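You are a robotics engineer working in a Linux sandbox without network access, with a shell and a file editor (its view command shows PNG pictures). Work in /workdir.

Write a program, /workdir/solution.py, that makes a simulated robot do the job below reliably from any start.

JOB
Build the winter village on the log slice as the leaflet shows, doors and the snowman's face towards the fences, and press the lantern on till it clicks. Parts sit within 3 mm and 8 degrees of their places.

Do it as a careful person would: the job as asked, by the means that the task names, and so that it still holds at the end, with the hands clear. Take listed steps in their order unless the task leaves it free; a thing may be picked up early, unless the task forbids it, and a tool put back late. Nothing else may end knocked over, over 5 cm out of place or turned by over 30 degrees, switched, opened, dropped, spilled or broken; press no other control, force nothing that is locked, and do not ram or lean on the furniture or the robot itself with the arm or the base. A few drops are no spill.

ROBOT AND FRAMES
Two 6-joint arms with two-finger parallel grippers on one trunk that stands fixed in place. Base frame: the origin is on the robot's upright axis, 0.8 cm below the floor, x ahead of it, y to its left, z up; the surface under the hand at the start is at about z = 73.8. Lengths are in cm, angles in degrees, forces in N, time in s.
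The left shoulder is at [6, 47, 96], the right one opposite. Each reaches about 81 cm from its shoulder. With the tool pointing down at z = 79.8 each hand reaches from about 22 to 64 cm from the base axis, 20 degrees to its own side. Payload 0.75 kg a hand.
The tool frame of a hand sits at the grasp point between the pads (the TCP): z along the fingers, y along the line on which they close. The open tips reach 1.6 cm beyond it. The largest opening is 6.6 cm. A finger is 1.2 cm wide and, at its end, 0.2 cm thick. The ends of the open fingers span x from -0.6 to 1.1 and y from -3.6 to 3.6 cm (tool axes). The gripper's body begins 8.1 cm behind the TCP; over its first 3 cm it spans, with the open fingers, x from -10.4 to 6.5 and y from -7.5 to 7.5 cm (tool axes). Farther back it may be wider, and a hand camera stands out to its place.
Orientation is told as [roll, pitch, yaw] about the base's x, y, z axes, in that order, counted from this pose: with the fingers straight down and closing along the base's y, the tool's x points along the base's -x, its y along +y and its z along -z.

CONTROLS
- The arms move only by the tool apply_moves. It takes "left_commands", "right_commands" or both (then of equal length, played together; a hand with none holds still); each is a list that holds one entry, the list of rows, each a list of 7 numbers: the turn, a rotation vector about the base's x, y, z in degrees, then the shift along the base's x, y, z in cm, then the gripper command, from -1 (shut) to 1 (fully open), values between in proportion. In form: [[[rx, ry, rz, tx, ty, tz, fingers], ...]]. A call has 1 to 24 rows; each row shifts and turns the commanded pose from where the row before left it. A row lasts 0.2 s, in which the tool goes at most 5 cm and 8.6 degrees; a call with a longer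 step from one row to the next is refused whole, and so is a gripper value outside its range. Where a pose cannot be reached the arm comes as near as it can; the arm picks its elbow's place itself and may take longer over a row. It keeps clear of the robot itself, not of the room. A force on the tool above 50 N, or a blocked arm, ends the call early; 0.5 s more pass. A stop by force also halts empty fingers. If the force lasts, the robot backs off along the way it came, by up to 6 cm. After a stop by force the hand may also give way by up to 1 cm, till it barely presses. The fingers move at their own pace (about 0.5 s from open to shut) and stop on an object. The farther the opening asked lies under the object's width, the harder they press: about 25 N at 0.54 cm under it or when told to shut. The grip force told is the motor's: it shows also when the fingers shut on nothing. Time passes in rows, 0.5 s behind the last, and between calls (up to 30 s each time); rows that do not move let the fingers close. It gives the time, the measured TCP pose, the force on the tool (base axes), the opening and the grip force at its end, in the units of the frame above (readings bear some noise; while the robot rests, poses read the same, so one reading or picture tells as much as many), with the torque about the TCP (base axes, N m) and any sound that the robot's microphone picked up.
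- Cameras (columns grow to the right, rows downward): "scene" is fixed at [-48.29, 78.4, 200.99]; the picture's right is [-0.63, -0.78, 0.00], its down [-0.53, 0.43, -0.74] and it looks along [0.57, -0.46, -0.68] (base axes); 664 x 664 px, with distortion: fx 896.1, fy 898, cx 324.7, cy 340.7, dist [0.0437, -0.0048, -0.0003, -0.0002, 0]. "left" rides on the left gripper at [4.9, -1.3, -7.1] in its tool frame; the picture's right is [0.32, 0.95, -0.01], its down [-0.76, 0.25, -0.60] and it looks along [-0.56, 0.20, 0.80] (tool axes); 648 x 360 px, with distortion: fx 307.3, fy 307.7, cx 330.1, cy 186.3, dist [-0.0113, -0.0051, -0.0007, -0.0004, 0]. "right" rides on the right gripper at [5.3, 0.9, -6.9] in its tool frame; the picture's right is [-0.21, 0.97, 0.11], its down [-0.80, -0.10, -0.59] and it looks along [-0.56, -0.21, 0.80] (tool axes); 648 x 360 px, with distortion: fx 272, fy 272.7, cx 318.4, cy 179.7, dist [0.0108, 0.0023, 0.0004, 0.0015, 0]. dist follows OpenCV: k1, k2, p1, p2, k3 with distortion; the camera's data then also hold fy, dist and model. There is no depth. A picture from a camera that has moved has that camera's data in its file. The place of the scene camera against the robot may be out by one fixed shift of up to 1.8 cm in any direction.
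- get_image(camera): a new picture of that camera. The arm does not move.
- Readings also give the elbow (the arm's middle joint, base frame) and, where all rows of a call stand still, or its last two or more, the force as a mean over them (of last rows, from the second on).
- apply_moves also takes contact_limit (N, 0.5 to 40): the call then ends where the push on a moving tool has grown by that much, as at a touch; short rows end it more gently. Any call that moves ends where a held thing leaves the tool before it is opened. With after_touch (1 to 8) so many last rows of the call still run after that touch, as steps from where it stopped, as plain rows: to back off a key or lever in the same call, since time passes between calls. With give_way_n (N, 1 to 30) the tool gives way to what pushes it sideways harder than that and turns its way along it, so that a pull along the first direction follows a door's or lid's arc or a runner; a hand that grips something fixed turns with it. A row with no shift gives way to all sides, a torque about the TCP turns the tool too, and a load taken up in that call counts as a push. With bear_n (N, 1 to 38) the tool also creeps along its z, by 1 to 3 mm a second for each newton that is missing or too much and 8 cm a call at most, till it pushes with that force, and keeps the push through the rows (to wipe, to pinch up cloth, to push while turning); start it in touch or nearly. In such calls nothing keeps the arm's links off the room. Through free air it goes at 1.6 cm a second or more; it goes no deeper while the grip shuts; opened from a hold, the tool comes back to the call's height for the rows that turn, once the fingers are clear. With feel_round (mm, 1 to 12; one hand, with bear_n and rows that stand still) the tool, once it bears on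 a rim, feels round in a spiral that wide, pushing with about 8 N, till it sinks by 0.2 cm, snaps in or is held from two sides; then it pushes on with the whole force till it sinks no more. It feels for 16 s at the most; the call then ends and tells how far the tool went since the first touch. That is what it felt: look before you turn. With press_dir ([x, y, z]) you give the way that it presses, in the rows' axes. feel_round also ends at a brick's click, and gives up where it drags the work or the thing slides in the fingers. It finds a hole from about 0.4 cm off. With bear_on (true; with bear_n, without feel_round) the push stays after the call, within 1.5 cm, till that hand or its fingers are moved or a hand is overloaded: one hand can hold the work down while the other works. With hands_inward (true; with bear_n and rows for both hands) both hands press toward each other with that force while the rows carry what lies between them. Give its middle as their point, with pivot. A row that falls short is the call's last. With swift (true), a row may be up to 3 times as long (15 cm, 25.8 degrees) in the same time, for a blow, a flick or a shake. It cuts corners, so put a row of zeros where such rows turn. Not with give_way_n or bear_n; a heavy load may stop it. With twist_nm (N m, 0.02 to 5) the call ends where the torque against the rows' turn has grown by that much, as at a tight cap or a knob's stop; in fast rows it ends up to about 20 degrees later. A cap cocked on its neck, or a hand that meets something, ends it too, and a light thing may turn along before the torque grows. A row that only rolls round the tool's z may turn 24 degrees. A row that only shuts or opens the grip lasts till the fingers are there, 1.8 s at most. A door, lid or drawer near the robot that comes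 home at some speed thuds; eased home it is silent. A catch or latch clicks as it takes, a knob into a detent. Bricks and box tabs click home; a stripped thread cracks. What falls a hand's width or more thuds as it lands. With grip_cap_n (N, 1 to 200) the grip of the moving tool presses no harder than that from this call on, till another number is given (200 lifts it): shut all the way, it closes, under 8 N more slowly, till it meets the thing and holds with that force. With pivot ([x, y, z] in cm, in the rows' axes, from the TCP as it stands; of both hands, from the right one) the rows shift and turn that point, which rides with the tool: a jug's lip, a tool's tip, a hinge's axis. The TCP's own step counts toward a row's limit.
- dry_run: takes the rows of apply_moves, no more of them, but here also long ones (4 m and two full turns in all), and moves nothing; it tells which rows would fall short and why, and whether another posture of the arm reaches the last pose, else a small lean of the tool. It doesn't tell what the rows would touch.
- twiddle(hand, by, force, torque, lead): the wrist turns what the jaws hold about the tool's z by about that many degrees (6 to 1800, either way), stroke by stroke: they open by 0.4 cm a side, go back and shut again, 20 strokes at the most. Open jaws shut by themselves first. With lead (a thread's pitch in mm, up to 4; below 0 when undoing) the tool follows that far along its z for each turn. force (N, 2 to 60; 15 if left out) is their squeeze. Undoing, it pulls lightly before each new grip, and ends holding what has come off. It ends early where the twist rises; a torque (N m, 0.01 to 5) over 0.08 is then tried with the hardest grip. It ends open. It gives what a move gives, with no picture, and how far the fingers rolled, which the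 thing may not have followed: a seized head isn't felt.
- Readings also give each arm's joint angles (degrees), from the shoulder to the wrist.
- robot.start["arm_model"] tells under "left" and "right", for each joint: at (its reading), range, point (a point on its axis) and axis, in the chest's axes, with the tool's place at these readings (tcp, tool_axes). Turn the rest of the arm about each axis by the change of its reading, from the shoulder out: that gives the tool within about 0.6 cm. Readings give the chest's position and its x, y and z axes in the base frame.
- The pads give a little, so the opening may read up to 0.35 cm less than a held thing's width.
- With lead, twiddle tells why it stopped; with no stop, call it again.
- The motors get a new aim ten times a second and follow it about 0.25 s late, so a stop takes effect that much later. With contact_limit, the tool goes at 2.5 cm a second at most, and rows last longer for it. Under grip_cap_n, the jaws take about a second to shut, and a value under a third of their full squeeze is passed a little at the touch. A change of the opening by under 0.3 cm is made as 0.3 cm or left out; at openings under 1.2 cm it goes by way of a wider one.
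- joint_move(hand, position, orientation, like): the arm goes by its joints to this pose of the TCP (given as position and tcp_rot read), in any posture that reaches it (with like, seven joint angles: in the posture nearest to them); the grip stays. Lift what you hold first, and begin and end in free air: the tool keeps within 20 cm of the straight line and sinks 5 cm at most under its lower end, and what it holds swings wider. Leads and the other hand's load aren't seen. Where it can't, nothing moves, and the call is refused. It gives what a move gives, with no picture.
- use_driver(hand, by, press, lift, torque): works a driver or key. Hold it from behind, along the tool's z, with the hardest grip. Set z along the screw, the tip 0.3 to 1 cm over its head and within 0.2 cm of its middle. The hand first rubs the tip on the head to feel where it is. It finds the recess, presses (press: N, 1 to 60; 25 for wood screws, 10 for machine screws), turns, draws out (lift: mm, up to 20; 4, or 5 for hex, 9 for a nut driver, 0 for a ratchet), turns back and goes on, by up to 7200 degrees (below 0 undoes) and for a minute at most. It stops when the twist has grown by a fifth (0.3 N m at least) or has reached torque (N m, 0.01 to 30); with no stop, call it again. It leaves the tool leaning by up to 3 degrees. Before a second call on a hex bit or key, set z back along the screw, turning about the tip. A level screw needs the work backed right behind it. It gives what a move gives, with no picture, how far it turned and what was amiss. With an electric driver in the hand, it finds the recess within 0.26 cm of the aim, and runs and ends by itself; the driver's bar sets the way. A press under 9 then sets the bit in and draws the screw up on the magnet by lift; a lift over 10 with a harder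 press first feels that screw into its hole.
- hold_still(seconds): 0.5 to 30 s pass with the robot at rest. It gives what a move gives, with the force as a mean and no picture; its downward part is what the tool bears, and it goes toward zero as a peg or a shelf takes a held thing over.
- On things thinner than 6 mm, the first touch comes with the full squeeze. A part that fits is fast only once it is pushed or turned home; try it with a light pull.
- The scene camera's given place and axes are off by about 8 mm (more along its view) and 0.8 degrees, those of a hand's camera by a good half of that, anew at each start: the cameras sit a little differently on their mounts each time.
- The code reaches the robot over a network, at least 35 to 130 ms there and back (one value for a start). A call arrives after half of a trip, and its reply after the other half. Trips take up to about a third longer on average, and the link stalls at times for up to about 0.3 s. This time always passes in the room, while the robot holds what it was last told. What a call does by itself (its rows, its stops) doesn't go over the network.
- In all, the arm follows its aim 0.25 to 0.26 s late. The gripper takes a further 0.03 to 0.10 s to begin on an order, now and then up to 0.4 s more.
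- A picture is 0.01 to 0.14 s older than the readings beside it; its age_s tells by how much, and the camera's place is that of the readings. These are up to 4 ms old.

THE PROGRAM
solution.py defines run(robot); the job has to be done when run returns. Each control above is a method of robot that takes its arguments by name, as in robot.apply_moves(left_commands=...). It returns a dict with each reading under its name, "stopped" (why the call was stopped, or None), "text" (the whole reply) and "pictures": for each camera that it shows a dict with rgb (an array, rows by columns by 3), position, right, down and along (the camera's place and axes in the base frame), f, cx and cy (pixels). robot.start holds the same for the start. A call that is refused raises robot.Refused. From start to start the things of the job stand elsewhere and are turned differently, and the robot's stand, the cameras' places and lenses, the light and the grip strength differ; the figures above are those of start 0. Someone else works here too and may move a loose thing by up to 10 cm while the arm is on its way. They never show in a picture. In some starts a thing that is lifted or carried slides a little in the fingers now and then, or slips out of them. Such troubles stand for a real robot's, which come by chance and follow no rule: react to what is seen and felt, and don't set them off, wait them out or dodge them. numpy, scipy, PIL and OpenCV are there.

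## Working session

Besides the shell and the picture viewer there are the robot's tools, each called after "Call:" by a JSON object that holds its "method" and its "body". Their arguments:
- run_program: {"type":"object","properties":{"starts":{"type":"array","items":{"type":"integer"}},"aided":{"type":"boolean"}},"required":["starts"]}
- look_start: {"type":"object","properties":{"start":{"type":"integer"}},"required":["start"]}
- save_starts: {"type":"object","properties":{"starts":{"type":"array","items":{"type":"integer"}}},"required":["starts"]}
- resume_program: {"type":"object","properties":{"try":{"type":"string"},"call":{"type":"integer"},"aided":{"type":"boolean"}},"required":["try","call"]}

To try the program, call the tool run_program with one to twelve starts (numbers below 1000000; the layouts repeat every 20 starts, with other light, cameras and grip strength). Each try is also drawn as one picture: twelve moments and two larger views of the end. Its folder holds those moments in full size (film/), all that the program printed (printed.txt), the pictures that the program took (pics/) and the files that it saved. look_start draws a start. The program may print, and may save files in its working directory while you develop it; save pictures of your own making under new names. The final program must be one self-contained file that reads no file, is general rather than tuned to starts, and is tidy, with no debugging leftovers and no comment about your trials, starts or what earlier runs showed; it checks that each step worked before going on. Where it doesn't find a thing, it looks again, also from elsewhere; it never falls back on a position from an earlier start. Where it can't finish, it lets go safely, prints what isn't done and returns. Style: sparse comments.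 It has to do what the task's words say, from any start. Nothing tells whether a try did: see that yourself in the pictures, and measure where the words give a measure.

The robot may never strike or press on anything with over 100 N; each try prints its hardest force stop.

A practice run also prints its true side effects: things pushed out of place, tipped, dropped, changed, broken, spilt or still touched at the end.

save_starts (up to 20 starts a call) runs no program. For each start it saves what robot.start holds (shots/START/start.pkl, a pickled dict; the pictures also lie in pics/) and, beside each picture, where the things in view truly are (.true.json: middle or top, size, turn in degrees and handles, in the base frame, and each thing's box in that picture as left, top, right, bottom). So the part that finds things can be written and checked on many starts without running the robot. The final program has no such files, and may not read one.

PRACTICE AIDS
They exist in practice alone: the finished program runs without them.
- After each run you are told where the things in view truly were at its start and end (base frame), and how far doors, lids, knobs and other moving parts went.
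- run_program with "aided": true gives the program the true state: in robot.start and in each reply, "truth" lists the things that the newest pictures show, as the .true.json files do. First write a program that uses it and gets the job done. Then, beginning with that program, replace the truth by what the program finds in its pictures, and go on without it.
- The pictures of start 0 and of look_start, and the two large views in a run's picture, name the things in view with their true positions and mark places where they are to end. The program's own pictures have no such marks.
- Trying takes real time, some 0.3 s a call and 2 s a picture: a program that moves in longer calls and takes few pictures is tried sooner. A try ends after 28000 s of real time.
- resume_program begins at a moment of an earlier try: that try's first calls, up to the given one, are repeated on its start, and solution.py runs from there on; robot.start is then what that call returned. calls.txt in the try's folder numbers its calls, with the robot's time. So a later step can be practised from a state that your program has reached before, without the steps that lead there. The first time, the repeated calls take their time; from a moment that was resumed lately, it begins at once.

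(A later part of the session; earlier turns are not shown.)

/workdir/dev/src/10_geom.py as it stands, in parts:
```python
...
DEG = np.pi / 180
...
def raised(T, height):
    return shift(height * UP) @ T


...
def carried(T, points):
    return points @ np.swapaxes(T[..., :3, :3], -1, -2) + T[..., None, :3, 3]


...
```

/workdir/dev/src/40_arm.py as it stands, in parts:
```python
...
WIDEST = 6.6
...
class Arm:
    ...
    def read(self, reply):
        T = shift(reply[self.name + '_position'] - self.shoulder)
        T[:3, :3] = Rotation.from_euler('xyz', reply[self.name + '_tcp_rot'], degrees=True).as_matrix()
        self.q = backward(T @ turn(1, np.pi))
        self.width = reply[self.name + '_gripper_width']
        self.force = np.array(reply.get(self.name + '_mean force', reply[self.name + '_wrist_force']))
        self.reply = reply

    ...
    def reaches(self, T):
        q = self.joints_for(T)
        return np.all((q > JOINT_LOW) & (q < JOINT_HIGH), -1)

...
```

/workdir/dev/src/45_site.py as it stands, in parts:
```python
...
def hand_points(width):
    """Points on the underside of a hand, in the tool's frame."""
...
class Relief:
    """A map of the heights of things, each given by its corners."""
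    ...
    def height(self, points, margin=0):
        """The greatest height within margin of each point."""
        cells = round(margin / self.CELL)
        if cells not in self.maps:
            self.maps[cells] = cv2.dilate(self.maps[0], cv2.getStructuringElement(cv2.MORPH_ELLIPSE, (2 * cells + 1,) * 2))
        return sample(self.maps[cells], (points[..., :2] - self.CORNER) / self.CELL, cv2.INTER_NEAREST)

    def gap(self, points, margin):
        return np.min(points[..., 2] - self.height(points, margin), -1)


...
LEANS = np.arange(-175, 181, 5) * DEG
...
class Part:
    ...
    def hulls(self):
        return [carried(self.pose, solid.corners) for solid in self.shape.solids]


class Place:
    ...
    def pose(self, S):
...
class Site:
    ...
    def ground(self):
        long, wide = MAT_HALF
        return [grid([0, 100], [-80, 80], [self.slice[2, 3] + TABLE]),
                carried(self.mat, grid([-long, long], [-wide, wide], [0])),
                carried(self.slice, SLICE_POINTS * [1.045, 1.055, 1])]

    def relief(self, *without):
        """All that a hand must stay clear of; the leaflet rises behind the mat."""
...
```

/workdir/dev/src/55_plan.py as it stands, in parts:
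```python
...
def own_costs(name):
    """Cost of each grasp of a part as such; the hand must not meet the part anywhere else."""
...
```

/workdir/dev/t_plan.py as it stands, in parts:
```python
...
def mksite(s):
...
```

View /workdir/tmp/a.jpg

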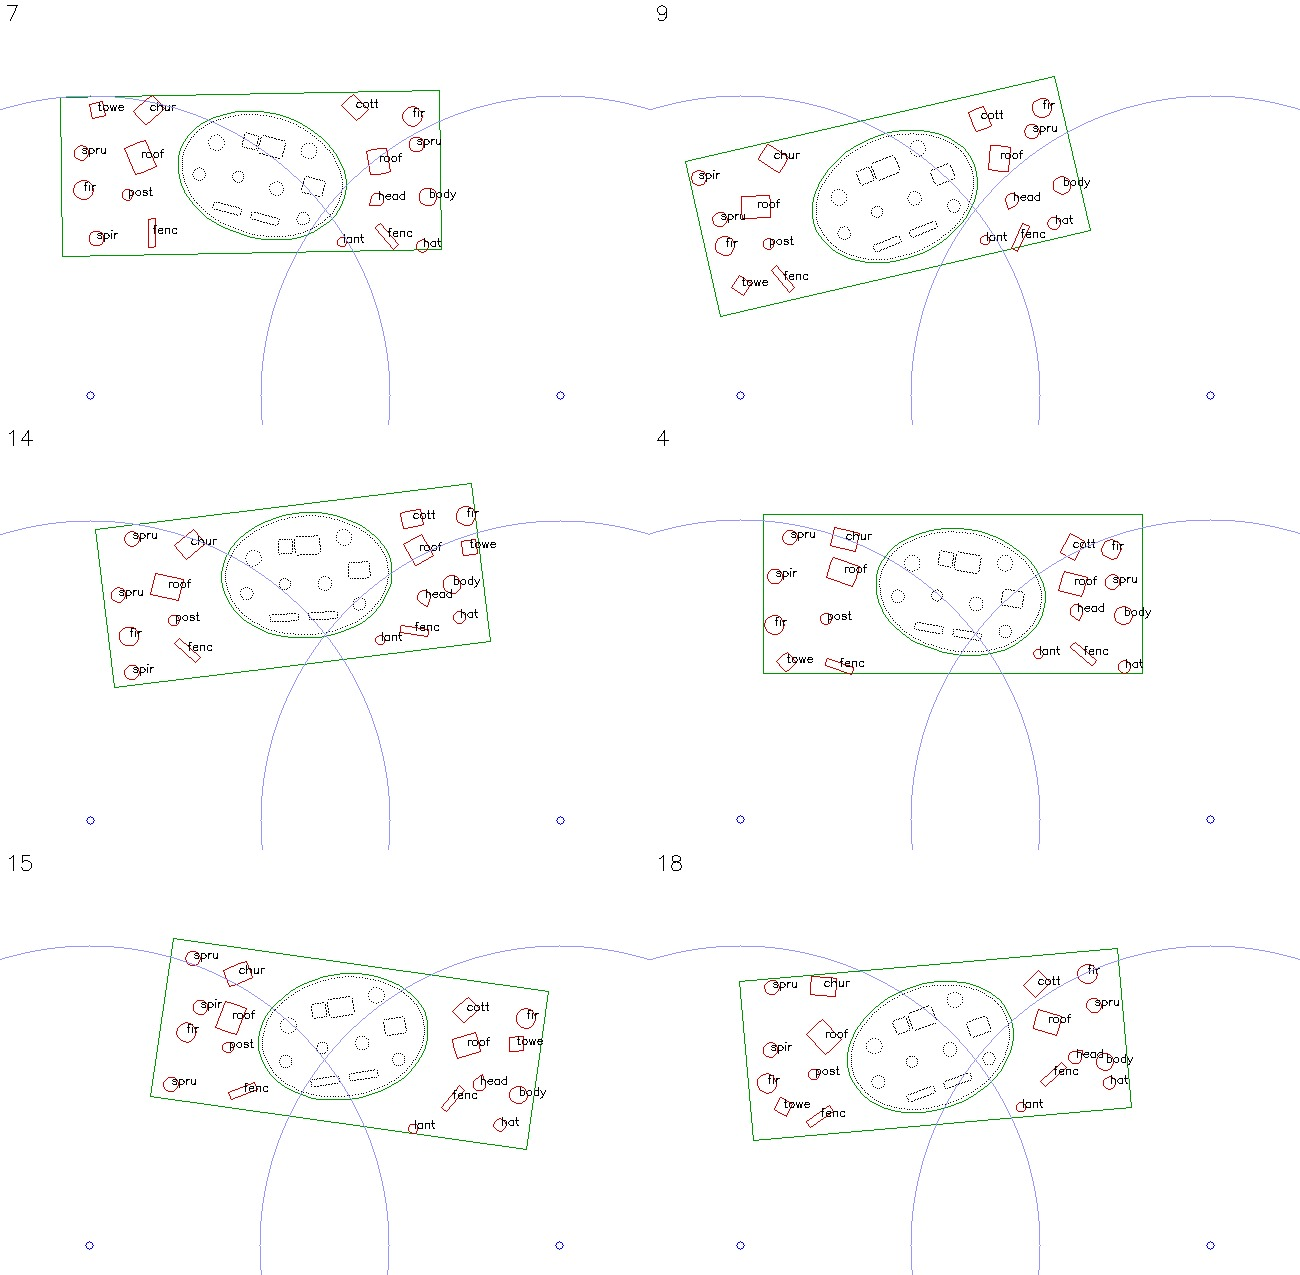

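```bash
cd /workdir && python3 - <<'E'
exec(open('dev/t_plan.py').read().split("if __name__")[0])
for s in (7,9):
    site=mksite(s); p=[p for p in site.parts if p.name=='cottage'][0]; k=p.kind; a=site.arms[1]
    T=p.pose@k.grasps; ok=a.reaches(T)&a.reaches(raised(T,7))&(abs(LEANS)<60*DEG)
    for i in zip(*np.nonzero(ok)):
        H=hand_points(min(k.spans[i[1]]+1.4,WIDEST)); P=carried(T[i],H); out=[]
        for nm,h in [('ground',site.ground())]+[(o.name,o.hulls()) for o in site.parts if o is not p]:
            g=P[:,2]-Relief(h).height(P,.2)
            if g.min()<.03: out.append('%s %.1f %s'%(nm,g.min(),H[g.argmin()].round(1)))
        print(s,i[0],i[1],round(LEANS[i[2]]/DEG),own_costs('cottage')[i],'%.1f'%site.relief(p).gap(P,.2),*out)
E
```

```text
7 0 0 35 0.0 -0.7 fir -0.7 [ 3.5 -7.8 -7.7]
7 0 0 40 0.0 -1.4 fir -1.4 [ 3.5 -7.8 -7.7]
7 0 0 45 0.0 -2.1 brown roof -0.4 [ 6.8  2.7 -5.3] fir -2.1 [ 3.5 -7.8 -7.7]
7 1 0 -45 0.0 -3.2 fir -2.6 [-3.3  5.9 -7.7] spruce -3.2 [-8.9  2.8 -9.5]
7 1 0 -40 0.0 -2.0 fir -1.8 [-3.3  5.9 -7.7] spruce -2.0 [-8.9  2.8 -9.5]
7 1 0 -35 0.0 -1.1 fir -1.1 [-3.3  5.9 -7.7] spruce -0.8 [-8.9  2.8 -9.5]
9 0 0 -55 0.0 -4.7 ground -2.2 [-12.8  -2.8  -9.5] snowman head -4.7 [-12.8  -0.9  -9.5]
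9 0 0 -50 0.0 -3.2 ground -0.7 [-12.8  -2.8  -9.5] snowman head -3.2 [-12.8  -0.9  -9.5]
9 0 0 -45 0.0 -1.7 snowman head -1.7 [-12.8  -0.9  -9.5]
9 0 0 -40 0.0 -0.2 snowman head -0.2 [-12.8  -0.9  -9.5]
9 1 0 45 0.0 -0.4 brown roof -0.4 [ 6.8 -0.9 -5.3]
9 1 0 50 0.0 -1.2 brown roof -1.2 [ 6.8 -0.9 -5.3]
9 1 0 55 0.0 -2.0 brown roof -2.0 [ 6.8 -0.9 -5.3]
```

```bash
cd /workdir && wc -l dev/src/*.py dev/*.py && cat dev/src/10_geom.py dev/src/20_shapes.py dev/src/25_parts.py
```

```text
   104 dev/src/10_geom.py
    87 dev/src/20_shapes.py
    62 dev/src/25_parts.py
   244 dev/src/30_vision.py
   156 dev/src/35_find.py
   180 dev/src/40_arm.py
   282 dev/src/45_site.py
   162 dev/src/50_survey.py
   107 dev/src/55_plan.py
   203 dev/src/60_handle.py
    30 dev/base0.py
    17 dev/cal1.py
    13 dev/cal2.py
    31 dev/col1.py
    18 dev/decal.py
    22 dev/det1.py
     6 dev/det2.py
    12 dev/det3.py
    17 dev/det4.py
    10 dev/det5.py
    64 dev/dims.py
    49 dev/exp1.py
    16 dev/exp1r.py
   111 dev/exp2.py
    28 dev/exp3.py
    32 dev/exp4.py
    19 dev/exp5.py
    23 dev/fing0.py
    22 dev/fing1.py
    44 dev/fing2.py
    19 dev/fing3.py
    29 dev/fr0.py
    23 dev/fr1.py
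    12 dev/fr2.py
    15 dev/hold1.py
    12 dev/hyst.py
    11 dev/hyst2.py
     9 dev/kin0.py
    39 dev/kinfit0.py
    14 dev/leaf.py
    87 dev/logfit0.py
    23 dev/moves.py
    41 dev/prep6.py
    12 dev/reach.py
    33 dev/rec.py
    33 dev/replay.py
    12 dev/show1.py
    28 dev/stiff.py
    13 dev/stiff2.py
    19 dev/t_hold.py
     6 dev/t_mat.py
    15 dev/t_place.py
    26 dev/t_plan.py
     9 dev/t_plan2.py
    17 dev/t_pres.py
     5 dev/t_site.py
    20 dev/u0.py
    80 dev/u1.py
  2833 total
"""Builds the winter village on the log slice.

The arms are calibrated against the slice, every part is found by fitting its shape to the hand
cameras' pictures, and each step of the leaflet is checked before the next one begins.
Lengths are in cm and angles in radians; poses are 4 x 4 matrices in the base frame.
"""
import collections
import copy
import functools
import itertools

import cv2
import numpy as np
from scipy.spatial import ConvexHull
from scipy.spatial.transform import Rotation

DEG = np.pi / 180
UP = np.array([0.0, 0.0, 1.0])


class Unfinished(Exception):
    """The job cannot go on."""


# ---------------------------------------------------------------- geometry

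def turn(axis, angle):
    angle = np.asarray(angle, float)
    i, j = (axis + 1) % 3, (axis + 2) % 3
    T = np.tile(np.eye(4), angle.shape + (1, 1))
    T[..., i, i] = T[..., j, j] = np.cos(angle)
    T[..., j, i] = np.sin(angle)
    T[..., i, j] = -T[..., j, i]
    return T


def shift(v):
    v = np.asarray(v, float)
    T = np.tile(np.eye(4), v.shape[:-1] + (1, 1))
    T[..., :3, 3] = v
    return T


def raised(T, height):
    return shift(height * UP) @ T


def motion(v):
    """The pose with rotation vector v[:3] and position v[3:]."""
    v = np.asarray(v, float)
    T = shift(v[..., 3:])
    T[..., :3, :3] = Rotation.from_rotvec(v[..., :3]).as_matrix()
    return T


def inverse(T):
    out = np.zeros_like(T)
    out[..., :3, :3] = np.swapaxes(T[..., :3, :3], -1, -2)
    out[..., :3, 3:] = -out[..., :3, :3] @ T[..., :3, 3:]
    out[..., 3, 3] = 1
    return out


def nudged(T, v):
    """T turned about its own origin by v[:3] and shifted by v[3:], in the outer axes."""
    out = motion(v)
    out[..., :3, :3] = out[..., :3, :3] @ T[..., :3, :3]
    out[..., :3, 3] += T[..., :3, 3]
    return out


def change(A, B):
    """The v for which nudged(A, v) is B."""
    R = B[..., :3, :3] @ np.swapaxes(A[..., :3, :3], -1, -2)
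    return np.concatenate([Rotation.from_matrix(R).as_rotvec(), B[..., :3, 3] - A[..., :3, 3]], -1)


def carried(T, points):
    return points @ np.swapaxes(T[..., :3, :3], -1, -2) + T[..., None, :3, 3]


def length(v):
    return np.sqrt(np.sum(np.square(v), -1))


def unit(v):
    return v / (length(v)[..., None] + 1e-12)


def wrap(angle, period=2 * np.pi):
    return (angle + period / 2) % period - period / 2


def heading(T):
    return np.arctan2(T[..., 1, 0], T[..., 0, 0])


def grid(*axes):
    return np.stack(np.meshgrid(*axes, indexing='ij'), -1).reshape(-1, len(axes)).astype(float)


def firmness(tilt, yaw, across, height):
    """Information matrix of a pose from its spreads in degrees and cm."""
    return np.diag(np.array([tilt * DEG, tilt * DEG, yaw * DEG, across, across, height]) ** -2.0)


# ---------------------------------------------------------------- shapes

class Solid:
    """A convex piece of one colour."""

    def __init__(self, paint, corners):
        corners = np.array(corners, float)
        hull = ConvexHull(corners)
        self.paint, self.corners, self.triangles = paint, corners[hull.vertices], corners[hull.simplices]
        self.normals = hull.equations[:, :3]
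        self.planes = np.unique(hull.equations.round(5), axis=0)
        face, slot = np.nonzero(hull.neighbors > np.arange(len(hull.neighbors))[:, None])
        sides = hull.equations[np.c_[face, hull.neighbors[face, slot]]]
        bent = np.sum(sides[:, 0, :3] * sides[:, 1, :3], 1) < 0.9995
        self.sides = sides[bent]
        self.ends = corners[hull.simplices[face[:, None], (slot[:, None] + [1, 2]) % 3]][bent]


def box(paint, long, wide, low, high, x=0.0, y=0.0):
    return Solid(paint, grid([x - long / 2, x + long / 2], [y - wide / 2, y + wide / 2], [low, high]))


def lathe(paint, *profile, sides=28):
    """A round solid from (diameter, height) pairs."""
    angles = np.arange(sides) * 2 * np.pi / sides
    return Solid(paint, [[.502 * d * np.cos(a), .502 * d * np.sin(a), z] for d, z in profile for a in angles])


def globe(paint, across, middle, low, high, sides=28):
    """A ball, cut off at two heights."""
    angles = np.linspace(*np.arcsin(np.clip(np.subtract([low, high], middle) * 2 / across, -.99, .99)), sides // 3 + 2)
    return lathe(paint, *zip(1.003 * across * np.cos(angles), middle + across / 2 * np.sin(angles)), sides=sides)


class Shape:
    """A union of solids."""

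    def __init__(self, *solids):
        self.solids = solids
        self.corners, self.planes, self.sides, self.ends = (
            np.concatenate([getattr(solid, name) for solid in solids]) for name in ('corners', 'planes', 'sides', 'ends'))
        self.firsts = np.cumsum([0] + [len(solid.planes) for solid in solids[:-1]])
        self.sharp = np.sum(self.sides[:, 0, :3] * self.sides[:, 1, :3], 1) < 0.6
        self.low, self.high = self.corners.min(0), self.corners.max(0)
        self.middle = self.high[2] / 2 * UP
        self.skin, self.normals, self.paints = self.surface(1500)

    def surface(self, count):
        """Points scattered over the surface, with their normals and paints."""
        triangles = np.concatenate([solid.triangles for solid in self.solids])
        normals = np.concatenate([solid.normals for solid in self.solids])
        paints = np.concatenate([[solid.paint] * len(solid.normals) for solid in self.solids])
        areas = length(np.cross(triangles[:, 1] - triangles[:, 0], triangles[:, 2] - triangles[:, 0]))
        random = np.random.default_rng(0)
        index = random.choice(len(areas), count, p=areas / areas.sum())
        points = np.einsum('nk,nkj->nj', random.dirichlet(np.ones(3), count), triangles[index])
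        outer = self.distance(points) > -0.002
        return points[outer], normals[index][outer], paints[index][outer]

    def distance(self, points):
        """Roughly how far points lie outside."""
        return np.maximum.reduceat(points @ self.planes[:, :3].T + self.planes[:, 3], self.firsts, -1).min(-1)

    def hides(self, eye, points, skin=0.015):
        start = self.planes @ np.r_[eye, 1] + skin
        slope = (points - eye) @ self.planes[:, :3].T + 1e-12
        share = -start / slope
        enter = np.maximum.reduceat(np.where(slope < 0, share, 0), self.firsts, 1)
        leave = np.minimum.reduceat(np.where(slope > 0, share, 1), self.firsts, 1)
        return np.any(enter < np.minimum(leave, 1), 1)

    def edges(self, view, T, creases=True):
        """Points spread over the edges in view, with their directions and the outward sides."""
        eye = carried(inverse(T), view.pose[None, :3, 3])[0]
        front = self.sides @ np.r_[eye, 1] > 0
        chosen = (front[:, 0] != front[:, 1]) | (self.sharp & front[:, 0] & creases)
        ends, outward = self.ends[chosen], self.sides[chosen, :, :3].sum(1)
        pixels = np.clip(view.pixels(carried(T, ends)), -200, 900)
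        run = np.r_[0, np.cumsum(length(pixels[:, 1] - pixels[:, 0]) + 1e-6)]
        at = np.interp(np.arange(1, run[-1], max(2, run[-1] / 300)), run, np.arange(len(run)))
        index = at.astype(int)
        along = ends[index, 1] - ends[index, 0]
        points = ends[index, 0] + (at - index)[:, None] * along
        seen = ~self.hides(eye, points) & (carried(T, points)[:, 2] > view.floor)
        return carried(T, points[seen]), unit(along[seen]) @ T[:3, :3].T, outward[index][seen] @ T[:3, :3].T


# ---------------------------------------------------------------- the kit

def house(paint, long, wide, high, tenon, door, windows):
    """Door and windows are (wall, place along it, width, bottom, top); wall 0 faces -y."""
    solids = [box(paint, long, wide, 0, high), tenon]
    for colour, (wall, x, across, low, top) in [('door', door)] + [('window', window) for window in windows]:
        pane = box(colour, across, 0.1, low, top, x, 0.045 - (long if wall % 2 else wide) / 2)
        solids.append(Solid(colour, carried(turn(2, wall * np.pi / 2), pane.corners)))
    return Shape(*solids)


def gable(paint, long, *profile):
    return Solid(paint, [[x * long / 2, y * wide / 2, z] for wide, z in profile for x in (-1, 1) for y in (-1, 1)])


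def roof(paint, long, wide):
    return Shape(gable(paint, long, (wide, 0), (wide, .9), (.36 * wide, 2.25)),
                 gable('white', long + .11, (.38 * wide, 2.25), (.02, 3.05)))


def tree(paint, foot, crown, low, high):
    return Shape(lathe('wood', (foot - .16, 0), (foot, .1), (foot, 2.55)), lathe(paint, (crown, low), (.15 * crown, high)))


def picket(x):
    return Solid('white', carried(shift([x, 0, 0]) @ turn(2, np.pi / 2), gable('white', .6, (.84, .9), (.84, 3.8), (0, 4.3)).corners))


def face():
    nose = lathe('carrot', (.44, 1.1), (.08, 2.0), sides=8).corners
    eye = globe('black', .24, 0, -1, 1, sides=8).corners
    return [Solid('carrot', carried(shift(1.45 * UP) @ turn(0, np.pi / 2), nose)),
            Solid('black', eye + [-.42, -1.08, 1.85]), Solid('black', eye + [.42, -1.08, 1.85])]


SHAPES = {
    'fence': Shape(box('white', 5.6, 1.4, 0, 1), box('white', 5.6, .56, 2.7, 3.3), *map(picket, (-2.31, -.77, .77, 2.31))),
    'cottage': house('red', 4.19, 3.19, 3.8, box('wood', 2.18, 1.18, 3.7, 4.5), (0, .82, 1.05, .68, 2.8),
                     [(wall, x, .78, 1.82, 3.08) for wall, x in ((0, -1.23), (1, 0), (2, -1.23), (2, 1.23), (3, 0))]),
    'church': house('white', 4.99, 3.59, 4.4, box('wood', 2.95, 1.57, 4.3, 5.1), (0, 0, 1.1, .65, 2.85),
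                    [(wall, x, .95, 2, 3.55) for wall in (0, 2) for x in (-1.47, 1.47)]
                    + [(wall, 0, 1.05, 2.15, 3.65) for wall in (1, 3)]),
    'tower': house('white', 2.8, 2.8, 8.5, lathe('wood', (1, 8.4), (1, 9.08), (.76, 9.2)), (0, 0, 1.1, .62, 2.7),
                   [(wall, 0, 1.05, 6.25, 7.8) for wall in range(4)]),
    'spire': Shape(lathe('blue', (2.88, 0), (2.88, 1.1), (.28, 4.52)), globe('yellow', .54, 4.7, 4.4, 5, sides=8)),
    'brown roof': roof('brown', 4.8, 4),
    'blue roof': roof('blue', 5.6, 4.4),
    'snowman body': Shape(lathe('white', (2.45, 0), (2.59, .1), (2.59, 1.6)), globe('white', 3.5, 2.37, 1.1, 4),
                          lathe('wood', (.8, 3.9), (.8, 4.58), (.57, 4.7))),
    'snowman head': Shape(lathe('red', (2, 0), (2.18, .1), (2.18, .42), (2, .52)), globe('white', 2.5, 1.4, .4, 2.48),
                          lathe('white', (2, .4), (2, .8)), lathe('wood', (.6, 2.4), (.6, 2.96), (.39, 3.07)), *face()),
    'hat': Shape(lathe('black', (2.3, 0), (2.41, .07), (2.41, .16), (2.3, .22)), lathe('red', (1.63, .1), (1.63, .6)),
                 lathe('black', (1.56, .2), (1.63, 1.78))),
    'lamp post': Shape(lathe('black', (1.96, 0), (2.11, .1), (2.11, 1.2), (1.2, 1.6)), lathe('black', (1.2, 1), (1.2, 5.82)),
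                       lathe('black', (.6, 5.7), (.6, 6.5), (.4, 6.6))),
    'lantern': Shape(lathe('black', (1.45, 0), (1.6, .08), (1.6, .2)), lathe('yellow', (1.57, .1), (1.57, 1.73)),
                     lathe('black', (1.82, 1.72), (.2, 2.52))),
    'spruce': tree('teal', 2.42, 2.85, 3.05, 6.8),
    'fir': tree('fir', 3.02, 3.8, 3.35, 8.85),
}
```

```bash
cd /workdir && cat dev/src/30_vision.py
```

```text
# ---------------------------------------------------------------- pictures

RECESS, MAT, TABLE = -0.8, -2.4, -3.6  # heights from the slice's face
MAT_HALF = np.array([37.9, 15.9])


def camera_pose(picture):
    T = shift(picture['position'])
    T[:3, :3] = Rotation.from_matrix(np.transpose([picture['right'], picture['down'], picture['along']])).as_matrix()
    return T


def sample(image, pixels, mode=cv2.INTER_LINEAR):
    flat = np.float32(pixels).reshape(-1, 2)
    padded = np.zeros((len(flat) // 512 + 1, 512, 2), np.float32)
    padded.reshape(-1, 2)[:len(flat)] = flat
    values = cv2.remap(image, padded, None, mode).reshape((-1,) + image.shape[2:])
    return values[:len(flat)].reshape(pixels.shape[:-1] + image.shape[2:])


class View:
    """An undistorted picture with its camera's pose. What lies below floor is out of sight."""
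    floor = -np.inf

    def __init__(self, picture, pose=None):
        self.focal = np.array([picture['f'], picture.get('fy', picture['f'])])
        self.middle = np.array([picture['cx'], picture['cy']])
        K = self.K = np.array([[self.focal[0], 0, self.middle[0]], [0, self.focal[1], self.middle[1]], [0, 0, 1]])
        rgb = np.ascontiguousarray(picture['rgb'], np.uint8)
        maps = cv2.initUndistortRectifyMap(K, np.float64(picture.get('dist', np.zeros(5))), None, K,
                                           rgb.shape[1::-1], cv2.CV_32FC1)
        self.rgb = cv2.remap(rgb, *maps, cv2.INTER_CUBIC, borderMode=cv2.BORDER_REPLICATE)
        inside = cv2.remap(np.ones(rgb.shape[:2], np.uint8), *maps, cv2.INTER_NEAREST)
        self.frame = cv2.erode(inside, np.ones((5, 5)), borderValue=0)
        self.clear = self.frame.copy()
        self.smooth = cv2.GaussianBlur(np.float32(self.rgb), (0, 0), 0.7)
        self.pose = camera_pose(picture) if pose is None else pose

    def pixels(self, points):
        P = (self.K @ inverse(self.pose)[:3]).astype(points.dtype)
        u, v, depth = P[:, :3] @ points.reshape(-1, 3).T + P[:, 3:]
        depth = np.where(depth > 0.05, depth, 1e-3)
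        return np.stack([u / depth, v / depth], -1).reshape(points.shape[:-1] + (2,))

    def cover(self, hulls, margin=2):
        """Mask of the pixels that convex sets of points cover."""
        mask = np.zeros_like(self.frame)
        for corners in hulls:
            outline = cv2.convexHull(np.int32(np.rint(np.clip(self.pixels(corners), -9000, 9000))))
            cv2.fillConvexPoly(mask, outline, 1)
        return cv2.dilate(mask, np.ones((2 * margin + 1, 2 * margin + 1)))

    def without(self, hulls):
        """The same view with the pixels of some things left out."""
        view = copy.copy(self)
        ahead = [hull for hull in hulls if np.all((hull - self.pose[:3, 3]) @ self.pose[:3, 2] > 0.3)]
        view.clear = self.clear & ~self.cover(ahead, 3)
        return view

    def from_tool(self):
        """The same view with its pose in the tool's frame."""
        view = copy.copy(self)
        view.pose = inverse(self.tool) @ self.pose
        return view

    def ground_cover(self, points):
        """Like cover, for a dense set of points of which some may be behind the camera."""
        ahead = points[(points - self.pose[:3, 3]) @ self.pose[:3, 2] > 2]
        return self.cover([ahead] if len(ahead) else [], 0)

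    def encode(self, S, mat):
        """Gives each pixel a code for its colour and for what lies behind: table, mat or slice."""
        sheet = grid(np.linspace(-1, 1, 20), np.linspace(-1, 1, 10), [0])
        log = carried(S, np.r_[SLICE_POINTS, SLICE_POINTS + MAT * UP] * [1.05, 1.06, 1])
        zone = np.maximum(self.ground_cover(carried(mat, sheet * [*MAT_HALF - 0.8, 1])), 2 * self.ground_cover(log))
        self.codes = (self.rgb >> 3) @ np.int32([1024, 32, 1]) + np.int32(zone) * 32 ** 3
        self.work = self.clear & self.ground_cover(carried(mat, sheet * [*MAT_HALF + 14, 1]))


FINGER_TIP = np.array([[-.07, 0, 1.6], [.92, 0, 1.6], [-.07, .18, 1.6], [.92, .18, 1.6],
                       [-2.04, .54, -4], [2.05, .54, -4], [-2.04, 2.65, -4], [2.05, 2.65, -4]])
FINGER_ROOT = np.array([[x, y, z] for x, z in [(-2.04, -4), (2, -3.75), (2.7, -4.5), (2.9, -5.1), (2.7, -5.7), (1.4, -8.1), (-3.5, -8.1)]
                        for y in (.155 - .097 * z, 2.7)])


def fingers(width):
    return [(corners + [0, width / 2, 0]) * [1, side, 1] for corners in (FINGER_TIP, FINGER_ROOT) for side in (-1, 1)]


def finger_edges(view, T):
    """The fingers' outline in a view whose pose is in the tool's frame."""
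    found = []
    for side in (-1, 1):
        for a, b, shares, outward in ((0, 4, np.linspace(.04, .95, 25), [-1, -1, 0]),
                                      (0, 1, np.linspace(.15, .85, 8), [0, -1, 1]),
                                      (3, 7, np.linspace(.04, .6, 25), [1, 1, 0])):
            if outward[1] > 0 or view.width / 2 - side * view.pose[1, 3] > 0.6:
                along = FINGER_TIP[b] - FINGER_TIP[a]
                found += [np.multiply([FINGER_TIP[a] + share * along + [0, view.width / 2, 0], along, outward], [1, side, 1])
                          for share in shares]
    points, tangents, outward = np.swapaxes(found, 0, 1) @ T[:3, :3].T
    return points + T[:3, 3], tangents, outward


RECESSES = [(-4, 6, 2.85, 2.85), (.4, 6, 5.05, 3.65), (10.5, .5, 4.25, 3.25), (-5, -8.2, 5.65, 1.45), (2.8, -8.2, 5.65, 1.45)]
BORES = [(-10.5, 4, 3.13), (7.8, 7.2, 3.13), (-12.2, -3, 2.53), (10.2, -6.2, 2.53), (-4.5, -1.5, 2.22), (3.5, -1.8, 2.73)]


def slice_edges():
    """Points on the edges of the slice's pale face, with the directions in which it lies."""
    points, normals = [], []
    for x, y, long, wide in RECESSES:
        for side in (-1, 1):
            for a in np.linspace(-.42, .42, int(3 * long)):
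                points.append([x + a * long, y + side * wide / 2, 0])
                normals.append([0, side, 0])
            for a in np.linspace(-.36, .36, int(3 * wide)):
                points.append([x + side * long / 2, y + a * wide, 0])
                normals.append([side, 0, 0])
    for (x, y, across), a in itertools.product(BORES, np.arange(0, 360, 20) * DEG):
        normals.append([np.cos(a), np.sin(a), 0])
        points.append([x, y, 0] + np.multiply(normals[-1], across / 2))
    for a in np.arange(0, 360, 2) * DEG:
        normals.append(-unit(np.array([np.cos(a) / 16.3, np.sin(a) / 11.85, 0])))
        points.append([16.29 * np.cos(a), 11.85 * np.sin(a), 0] - normals[-1] * (.048 * np.sin(5 * a + .15) + .033 * np.sin(11 * a - 1.17)))
    return np.array(points), np.array(normals, float)


SLICE_POINTS, SLICE_NORMALS = slice_edges()
PALENESS = np.float32([0.1, 0.3, 0.6])


def slopes(grey, blur):
    """Gradient field with the strong edges all equally long."""
    grey = cv2.GaussianBlur(grey, (0, 0), blur)
    field = np.dstack([cv2.Sobel(grey, -1, 1, 0), cv2.Sobel(grey, -1, 0, 1)]) / 8
    return field / (length(field)[..., None] + 9 / blur)


def search_slice(view, height):
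    """Rough pose of the slice, wherever it lies in the picture."""
    cell, corner = 0.4, np.array([10.0, -55.0])
    spots = grid(np.arange(275), np.arange(190))[:, ::-1] * cell + corner
    pixels = view.pixels(np.c_[spots, np.full(len(spots), height)]).reshape(275, 190, 2)
    field = slopes(sample(view.smooth, pixels) @ PALENESS, 1) * sample(view.clear, pixels)[..., None]
    best = (-np.inf, None)
    for yaw in np.arange(0, 360, 3) * DEG:
        template = np.zeros((91, 91, 2), np.float32)
        at = np.rint(carried(turn(2, yaw), SLICE_POINTS) / cell).astype(int) + 45
        np.add.at(template, (at[:, 1], at[:, 0]), carried(turn(2, yaw), SLICE_NORMALS)[:, :2])
        _, score, _, place = cv2.minMaxLoc(cv2.matchTemplate(field, template, cv2.TM_CCORR))
        if score > best[0]:
            best = (score, shift([*(corner + np.add(place, 45) * cell), height]) @ turn(2, yaw))
    return best[1]


def swing_to_slice(view, T, span):
    """The slice's pose T, swung about the camera by up to span degrees to match the picture."""
    field = slopes(view.smooth @ PALENESS, 2.5) * view.clear[..., None]
    points, normals = carried(T, SLICE_POINTS[::2]), SLICE_NORMALS[::2] @ T[:3, :3].T
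    across = across_edges(view, points, np.cross(normals, UP), normals)[1]
    steps = np.arange(-span, span + 0.1, 0.8)
    swings = view.pose @ motion(grid(steps, steps, steps[::2], [0], [0], [0]) * DEG) @ inverse(view.pose)
    scores = np.sum(sample(field, view.pixels(carried(swings, points))) * across, (1, 2))
    return swings[np.argmax(scores)] @ T


def across_edges(view, points, tangents, outward):
    """Pixels of edge points and the directions across their edges."""
    pixels = view.pixels(points)
    across = unit((view.pixels(points + 0.01 * tangents) - pixels)[:, ::-1] * [1, -1])
    side = np.sum((view.pixels(points + 0.01 * outward) - pixels) * across, 1)
    return pixels, across * np.where(side < 0, -1, 1)[:, None]


def nearest_edges(view, pixels, across, reach, contrast=None):
    """How far along `across` the picture has an edge, and how strong it is."""
    steps = np.arange(-reach - 1, reach + 1.1, 0.5)
    line = pixels[:, None] + steps[:, None] * across[:, None]
    colours = sample(view.smooth, line)
    rise = colours[:, 2:] - colours[:, :-2]
    rise = length(rise) / 1.7 if contrast is None else np.maximum(rise @ contrast, 0)
    a, b, c = rise[:, :-2], rise[:, 1:-1], rise[:, 2:]
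    peak = b * (b >= a) * (b >= c) * sample(view.clear, line[:, 2:-2], cv2.INTER_NEAREST)
    best = np.arange(len(pixels)), np.argmax(peak * np.exp(-(steps[2:-2] / reach) ** 2), 1)
    finer = 0.25 * (a[best] - c[best]) / np.minimum(a[best] - 2 * b[best] + c[best], -1e-6)
    return steps[2:-2][best[1]] + np.clip(finer, -0.5, 0.5), peak[best]


def fit(views, edges_of, T, prior, reaches, anchor=None, contrast=None):
    """Moves the pose T till its edges lie on those in the views.

    Gives the pose, the information that the views hold on it, and the share of edges met.
    """
    anchor = T if anchor is None else anchor
    for reach in reaches:
        rates, gaps, strengths = [], [], []
        for view in views:
            points, tangents, outward = edges_of(view, T)
            pixels, across = across_edges(view, points, tangents, outward)
            seen = sample(view.clear, pixels, cv2.INTER_NEAREST) > 0
            points, pixels, across = points[seen], pixels[seen], across[seen]
            gap, strength = nearest_edges(view, pixels, across, reach, contrast)
            depth = (points - view.pose[:3, 3]) @ view.pose[:3, 2]
            pull = np.c_[across * view.focal, -np.sum(across * (pixels - view.middle), 1)]
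            pull = pull @ view.pose[:3, :3].T / depth[:, None]
            rates.append(np.c_[np.cross(points - T[:3, 3], pull), pull])
            gaps.append(gap)
            strengths.append(strength)
        rate, gap, strength = map(np.concatenate, (rates, gaps, strengths))
        trust = np.clip((strength - 2) / 8, 0, 1)
        spread, step = max(0.45, reach / 4), np.zeros(6)
        for softness in (3, 1.5, 1, 1):
            weight = trust / (1 + ((gap - rate @ step) / (softness * spread)) ** 2) / (2 * spread) ** 2
            information = rate.T * weight @ rate
            step = np.linalg.solve(information + prior, rate.T * weight @ gap + prior @ change(T, anchor))
        T = nudged(T, step)
    met = (abs(gap - rate @ step) < 1) & (strength > 3)
    return T, information, met.sum() / (len(met) + 10)


def fit_slice(views, T, prior, reaches):
    def edges_of(view, T):
        normals = SLICE_NORMALS @ T[:3, :3].T
        return carried(T, SLICE_POINTS), np.cross(normals, T[:3, 2]), normals
    return fit(views, edges_of, T, prior, reaches, contrast=PALENESS)


def find_slice(view, T):
    """Fits the slice near T or, failing that, wherever it is in the picture."""
    found = fit_slice([view], swing_to_slice(view, T, 4), firmness(5, 5, 3, 3), [10, 6, 4, 2, 2])
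    if found[2] > 0.55:
        return found
    return fit_slice([view], swing_to_slice(view, search_slice(view, T[2, 3]), 2.4), firmness(5, 10, 3, 3), [14, 10, 6, 4, 2, 2])


def least_squares(residuals, x, spread, rounds=4):
    for _ in range(rounds):
        r = residuals(x)
        J = np.stack([(residuals(x + step) - r) * 1e3 for step in np.diag(spread) * 1e-3], 1)
        x = x - spread * np.linalg.solve(J.T @ J, J.T @ r)
    return x
```

```bash
cd /workdir && cat dev/src/35_find.py
```

```text
# ---------------------------------------------------------------- finding parts

# brightness, redness and blueness against the mat's colour (logarithms), then their spreads
PAINTS = {
    'white': (.15, .22, .05, .32, .055, .06), 'wood': (0, .31, -.11, .45, .09, .12),
    'red': (-.55, 1.05, .08, .35, .38, .25), 'brown': (-.45, .47, -.08, .4, .12, .09),
    'blue': (-.55, -.13, .44, .36, .15, .14), 'teal': (-.9, -.15, .14, .45, .15, .07),
    'fir': (-1.15, .08, -.09, .48, .075, .06), 'black': (-1.0, .13, .06, .32, .09, .06),
    'yellow': (-.3, .35, -.5, .3, .11, .25), 'mat': (-.3, .005, -.012, .33, .03, .03),
}


def paint_table(views):
    """For each colour code of one camera, the chance of each paint; common colours are background."""
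    codes = np.concatenate([view.codes[view.work > 0][::5] for view in views])
    common = np.bincount(codes, minlength=3 * 32 ** 3).reshape(3, -1)
    common = common / (common.sum(1, keepdims=True) + 1)
    levels = grid(*[np.arange(4, 256, 8)] * 3) + 15
    tones = np.log(levels) @ [[1 / 3, 1, 0], [1 / 3, -1, -1], [1 / 3, 0, 1]]
    tones -= np.median(tones[codes[codes // 32 ** 3 == 1] - 32 ** 3], 0)
    common[0] *= tones[:, 0] > np.quantile(tones[codes[codes < 32 ** 3], 0], 0.6) - 0.5
    common[1] *= tones[:, 1] < 0.1
    mean, spread = np.hsplit(np.array(list(PAINTS.values())), 2)
    chance = (1 + np.sum(((tones[:, None] - mean) / spread) ** 2, 2) / 10) ** -6.5
    chance *= 32 / spread.prod(1) / levels.prod(1)[:, None]
    total = chance.sum(1) + 2 / levels.prod(1)
    table = chance / (total + common)[..., None]
    table[..., -1] = chance[:, -1] / total
    return np.float32(table).reshape(-1, len(PAINTS))


def find_mat(views, S):
    """The pose of the green mat's top, turned about like the slice."""
    spots = grid(np.arange(-45, 45.1, 0.4), np.arange(-22, 22.1, 0.4), [MAT])
    beside = carried(S, grid(np.r_[-30:-19, 20:31], np.arange(-7, 8), [MAT]))
    greens = []
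    for view in views:
        redness = np.log((view.smooth[..., 0] + 15) / (view.smooth[..., 1] + 15))
        greens.append(np.float32((redness < np.quantile(sample(redness, view.pixels(beside)), 0.2) + 0.18) - 0.15) * view.clear)
    best = (-np.inf, None)
    for T in S @ turn(2, np.arange(-35, 36) * DEG):
        votes = sum(sample(green, view.pixels(carried(T, spots))) for view, green in zip(views, greens))
        votes = cv2.blur(votes.reshape(226, 111), tuple(np.int32(5 * MAT_HALF[::-1])), borderType=cv2.BORDER_CONSTANT)
        if votes.max() > best[0]:
            best = (votes.max(), T @ shift(spots[votes.argmax()]))
    return best[1]


@functools.cache
def probes(shape):
    """Points just inside and outside a shape, with what each paint counts for there."""
    names = np.array(list(PAINTS))
    own = np.clip([6 * np.mean(shape.paints == name) for name in names], 0, 1)
    inner, outer = shape.skin - 0.25 * shape.normals, shape.skin + 0.7 * shape.normals
    inside = np.flatnonzero((shape.distance(inner) < -0.15) & np.isin(shape.paints, names))[:40]
    outside = np.flatnonzero((shape.distance(outer) > 0.5) & (outer[:, 2] > 0))[:40]
    dark = np.isin(names, ['black', 'fir', 'teal', 'brown'])
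    own = np.maximum(own, 0.5 * dark * (own[dark].max() > 0.9))
    weights = np.maximum(shape.paints[inside, None] == names, 0.4 * own) - 0.25 * (own < 0.1)
    return np.r_[inner[inside], outer[outside]], np.r_[weights, np.tile(-0.8 * own, (40, 1))]


def paint_votes(views, points, weights):
    """The weighted paints that the views show at sets of points, as a mean for each set."""
    kinds, kind = np.unique(np.float32(weights), axis=0, return_inverse=True)
    points = np.float32(points)
    total, seen = np.zeros(points.shape[:-1], np.float32), np.float32(0.7)
    for view in views:
        pixels = view.pixels(points)
        clear = sample(view.clear, pixels, cv2.INTER_NEAREST)
        if kinds.tobytes() not in view.tables:
            view.tables[kinds.tobytes()] = view.tables[None] @ kinds.T
        total += clear * view.tables[kinds.tobytes()][sample(view.codes, pixels, cv2.INTER_NEAREST), kind.ravel()]
        seen = seen + clear
    return np.mean(total / seen, -1)


def likeness(views, shape, poses):
    """How well the colours in and around a shape fit at each of the poses, up to about 0.6."""
    points, weights = probes(shape)
    return 2 * paint_votes(views, carried(poses, points), weights)


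def best_views(views, point, count):
    seeing = [view for view in views if sample(view.clear, view.pixels(point[None]))[0]]
    return sorted(seeing, key=lambda view: length(view.pose[:3, 3] - point))[:count]


def edge_presence(view, pixels, across):
    rise, run = (length(sample(view.smooth, pixels + step) - sample(view.smooth, pixels - step))
                 for step in (across, across[:, ::-1] * [1, -1]))
    return np.clip((rise - 2 * run - 6) / 25, 0, 1) * sample(view.clear, pixels)


def outline_score(views, shape, T):
    """Share of the outline along which the pictures have an edge that runs the same way."""
    present, seen = 0, 10
    for view in views:
        pixels, across = across_edges(view, *shape.edges(view, T, creases=False))
        present += edge_presence(view, pixels, 1.5 * across).sum()
        seen += np.count_nonzero(sample(view.clear, pixels))
    return present / seen


def slide_to_edges(views, shape, T, span):
    """The pose within span cm of T, on the same level, whose outline meets the most edges."""
    steps = np.linspace(-span, span, 9)
    moves = nudged(T, grid([0], [0], steps[::2] / 4, steps, steps, [0])) @ inverse(T)
    scores = np.zeros(len(moves))
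    for view in views:
        points, tangents, outward = shape.edges(view, T, creases=False)
        every = len(points) // 40 + 1
        across = across_edges(view, points[::every], tangents[::every], outward[::every])[1]
        across *= max(1.5, span / 5 * view.focal[0] / length(view.pose[:3, 3] - T[:3, 3]))
        scores += edge_presence(view, view.pixels(carried(moves, points[::every])), across).sum(1)
    return moves[np.argmax(scores)] @ T


def peaks(points, scores, apart, count):
    order, found = np.argsort(-scores), []
    while len(order) and len(found) < count:
        found.append(order[0])
        order = order[length(points[order] - points[order[0]]) > apart]
    return found


def judge(views, shape, T):
    return max(likeness(views, shape, T), 0) ** 0.5 * outline_score(views, shape, T)


def candidates(views, shape, spots, attitudes, count=4):
    """The likeliest poses of a shape that rests on one of the spots, each with its score."""
    body = carried(attitudes[0], shape.corners)
    column = np.linspace(.15, .7, 5)[:, None] * body[:, 2].max() * UP
    ring = column + (length(body[:, :2]).max() + 1) * turn(2, np.arange(5) * 144 * DEG)[:, :3, 0]
    outside = probes(shape)[1][-5:]
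    rough = paint_votes(views, spots[:, None] + np.r_[column, ring], np.r_[-outside, outside])
    leads = []
    for spot in spots[peaks(spots, rough, 2, 4 * count)]:
        chosen = best_views(views, spot + column[2], 8)
        if chosen:
            for step in (0.9, 0.5, 0.25):
                around = spot + step * grid([-1, 0, 1], [-1, 0, 1], [0])
                scores = likeness(chosen, shape, shift(around)[:, None] @ attitudes)
                spot = around[scores.max(1).argmax()]
            leads.append((spot, scores.max(0), chosen))
    found = []
    for index in peaks(np.array([lead[0] for lead in leads]), np.array([lead[1].max() for lead in leads]), 1, count):
        spot, scores, chosen = leads[index]
        poses = [slide_to_edges(chosen, shape, shift(spot) @ attitudes[best], 0.8) for best in np.argsort(-scores)[:4]]
        T = max(poses, key=lambda T: outline_score(chosen, shape, T))
        T = fit(chosen, shape.edges, T, firmness(.3, 10, .3, .08), [4, 3, 2])[0]
        found.append((judge(chosen, shape, T), T))
    return found
```

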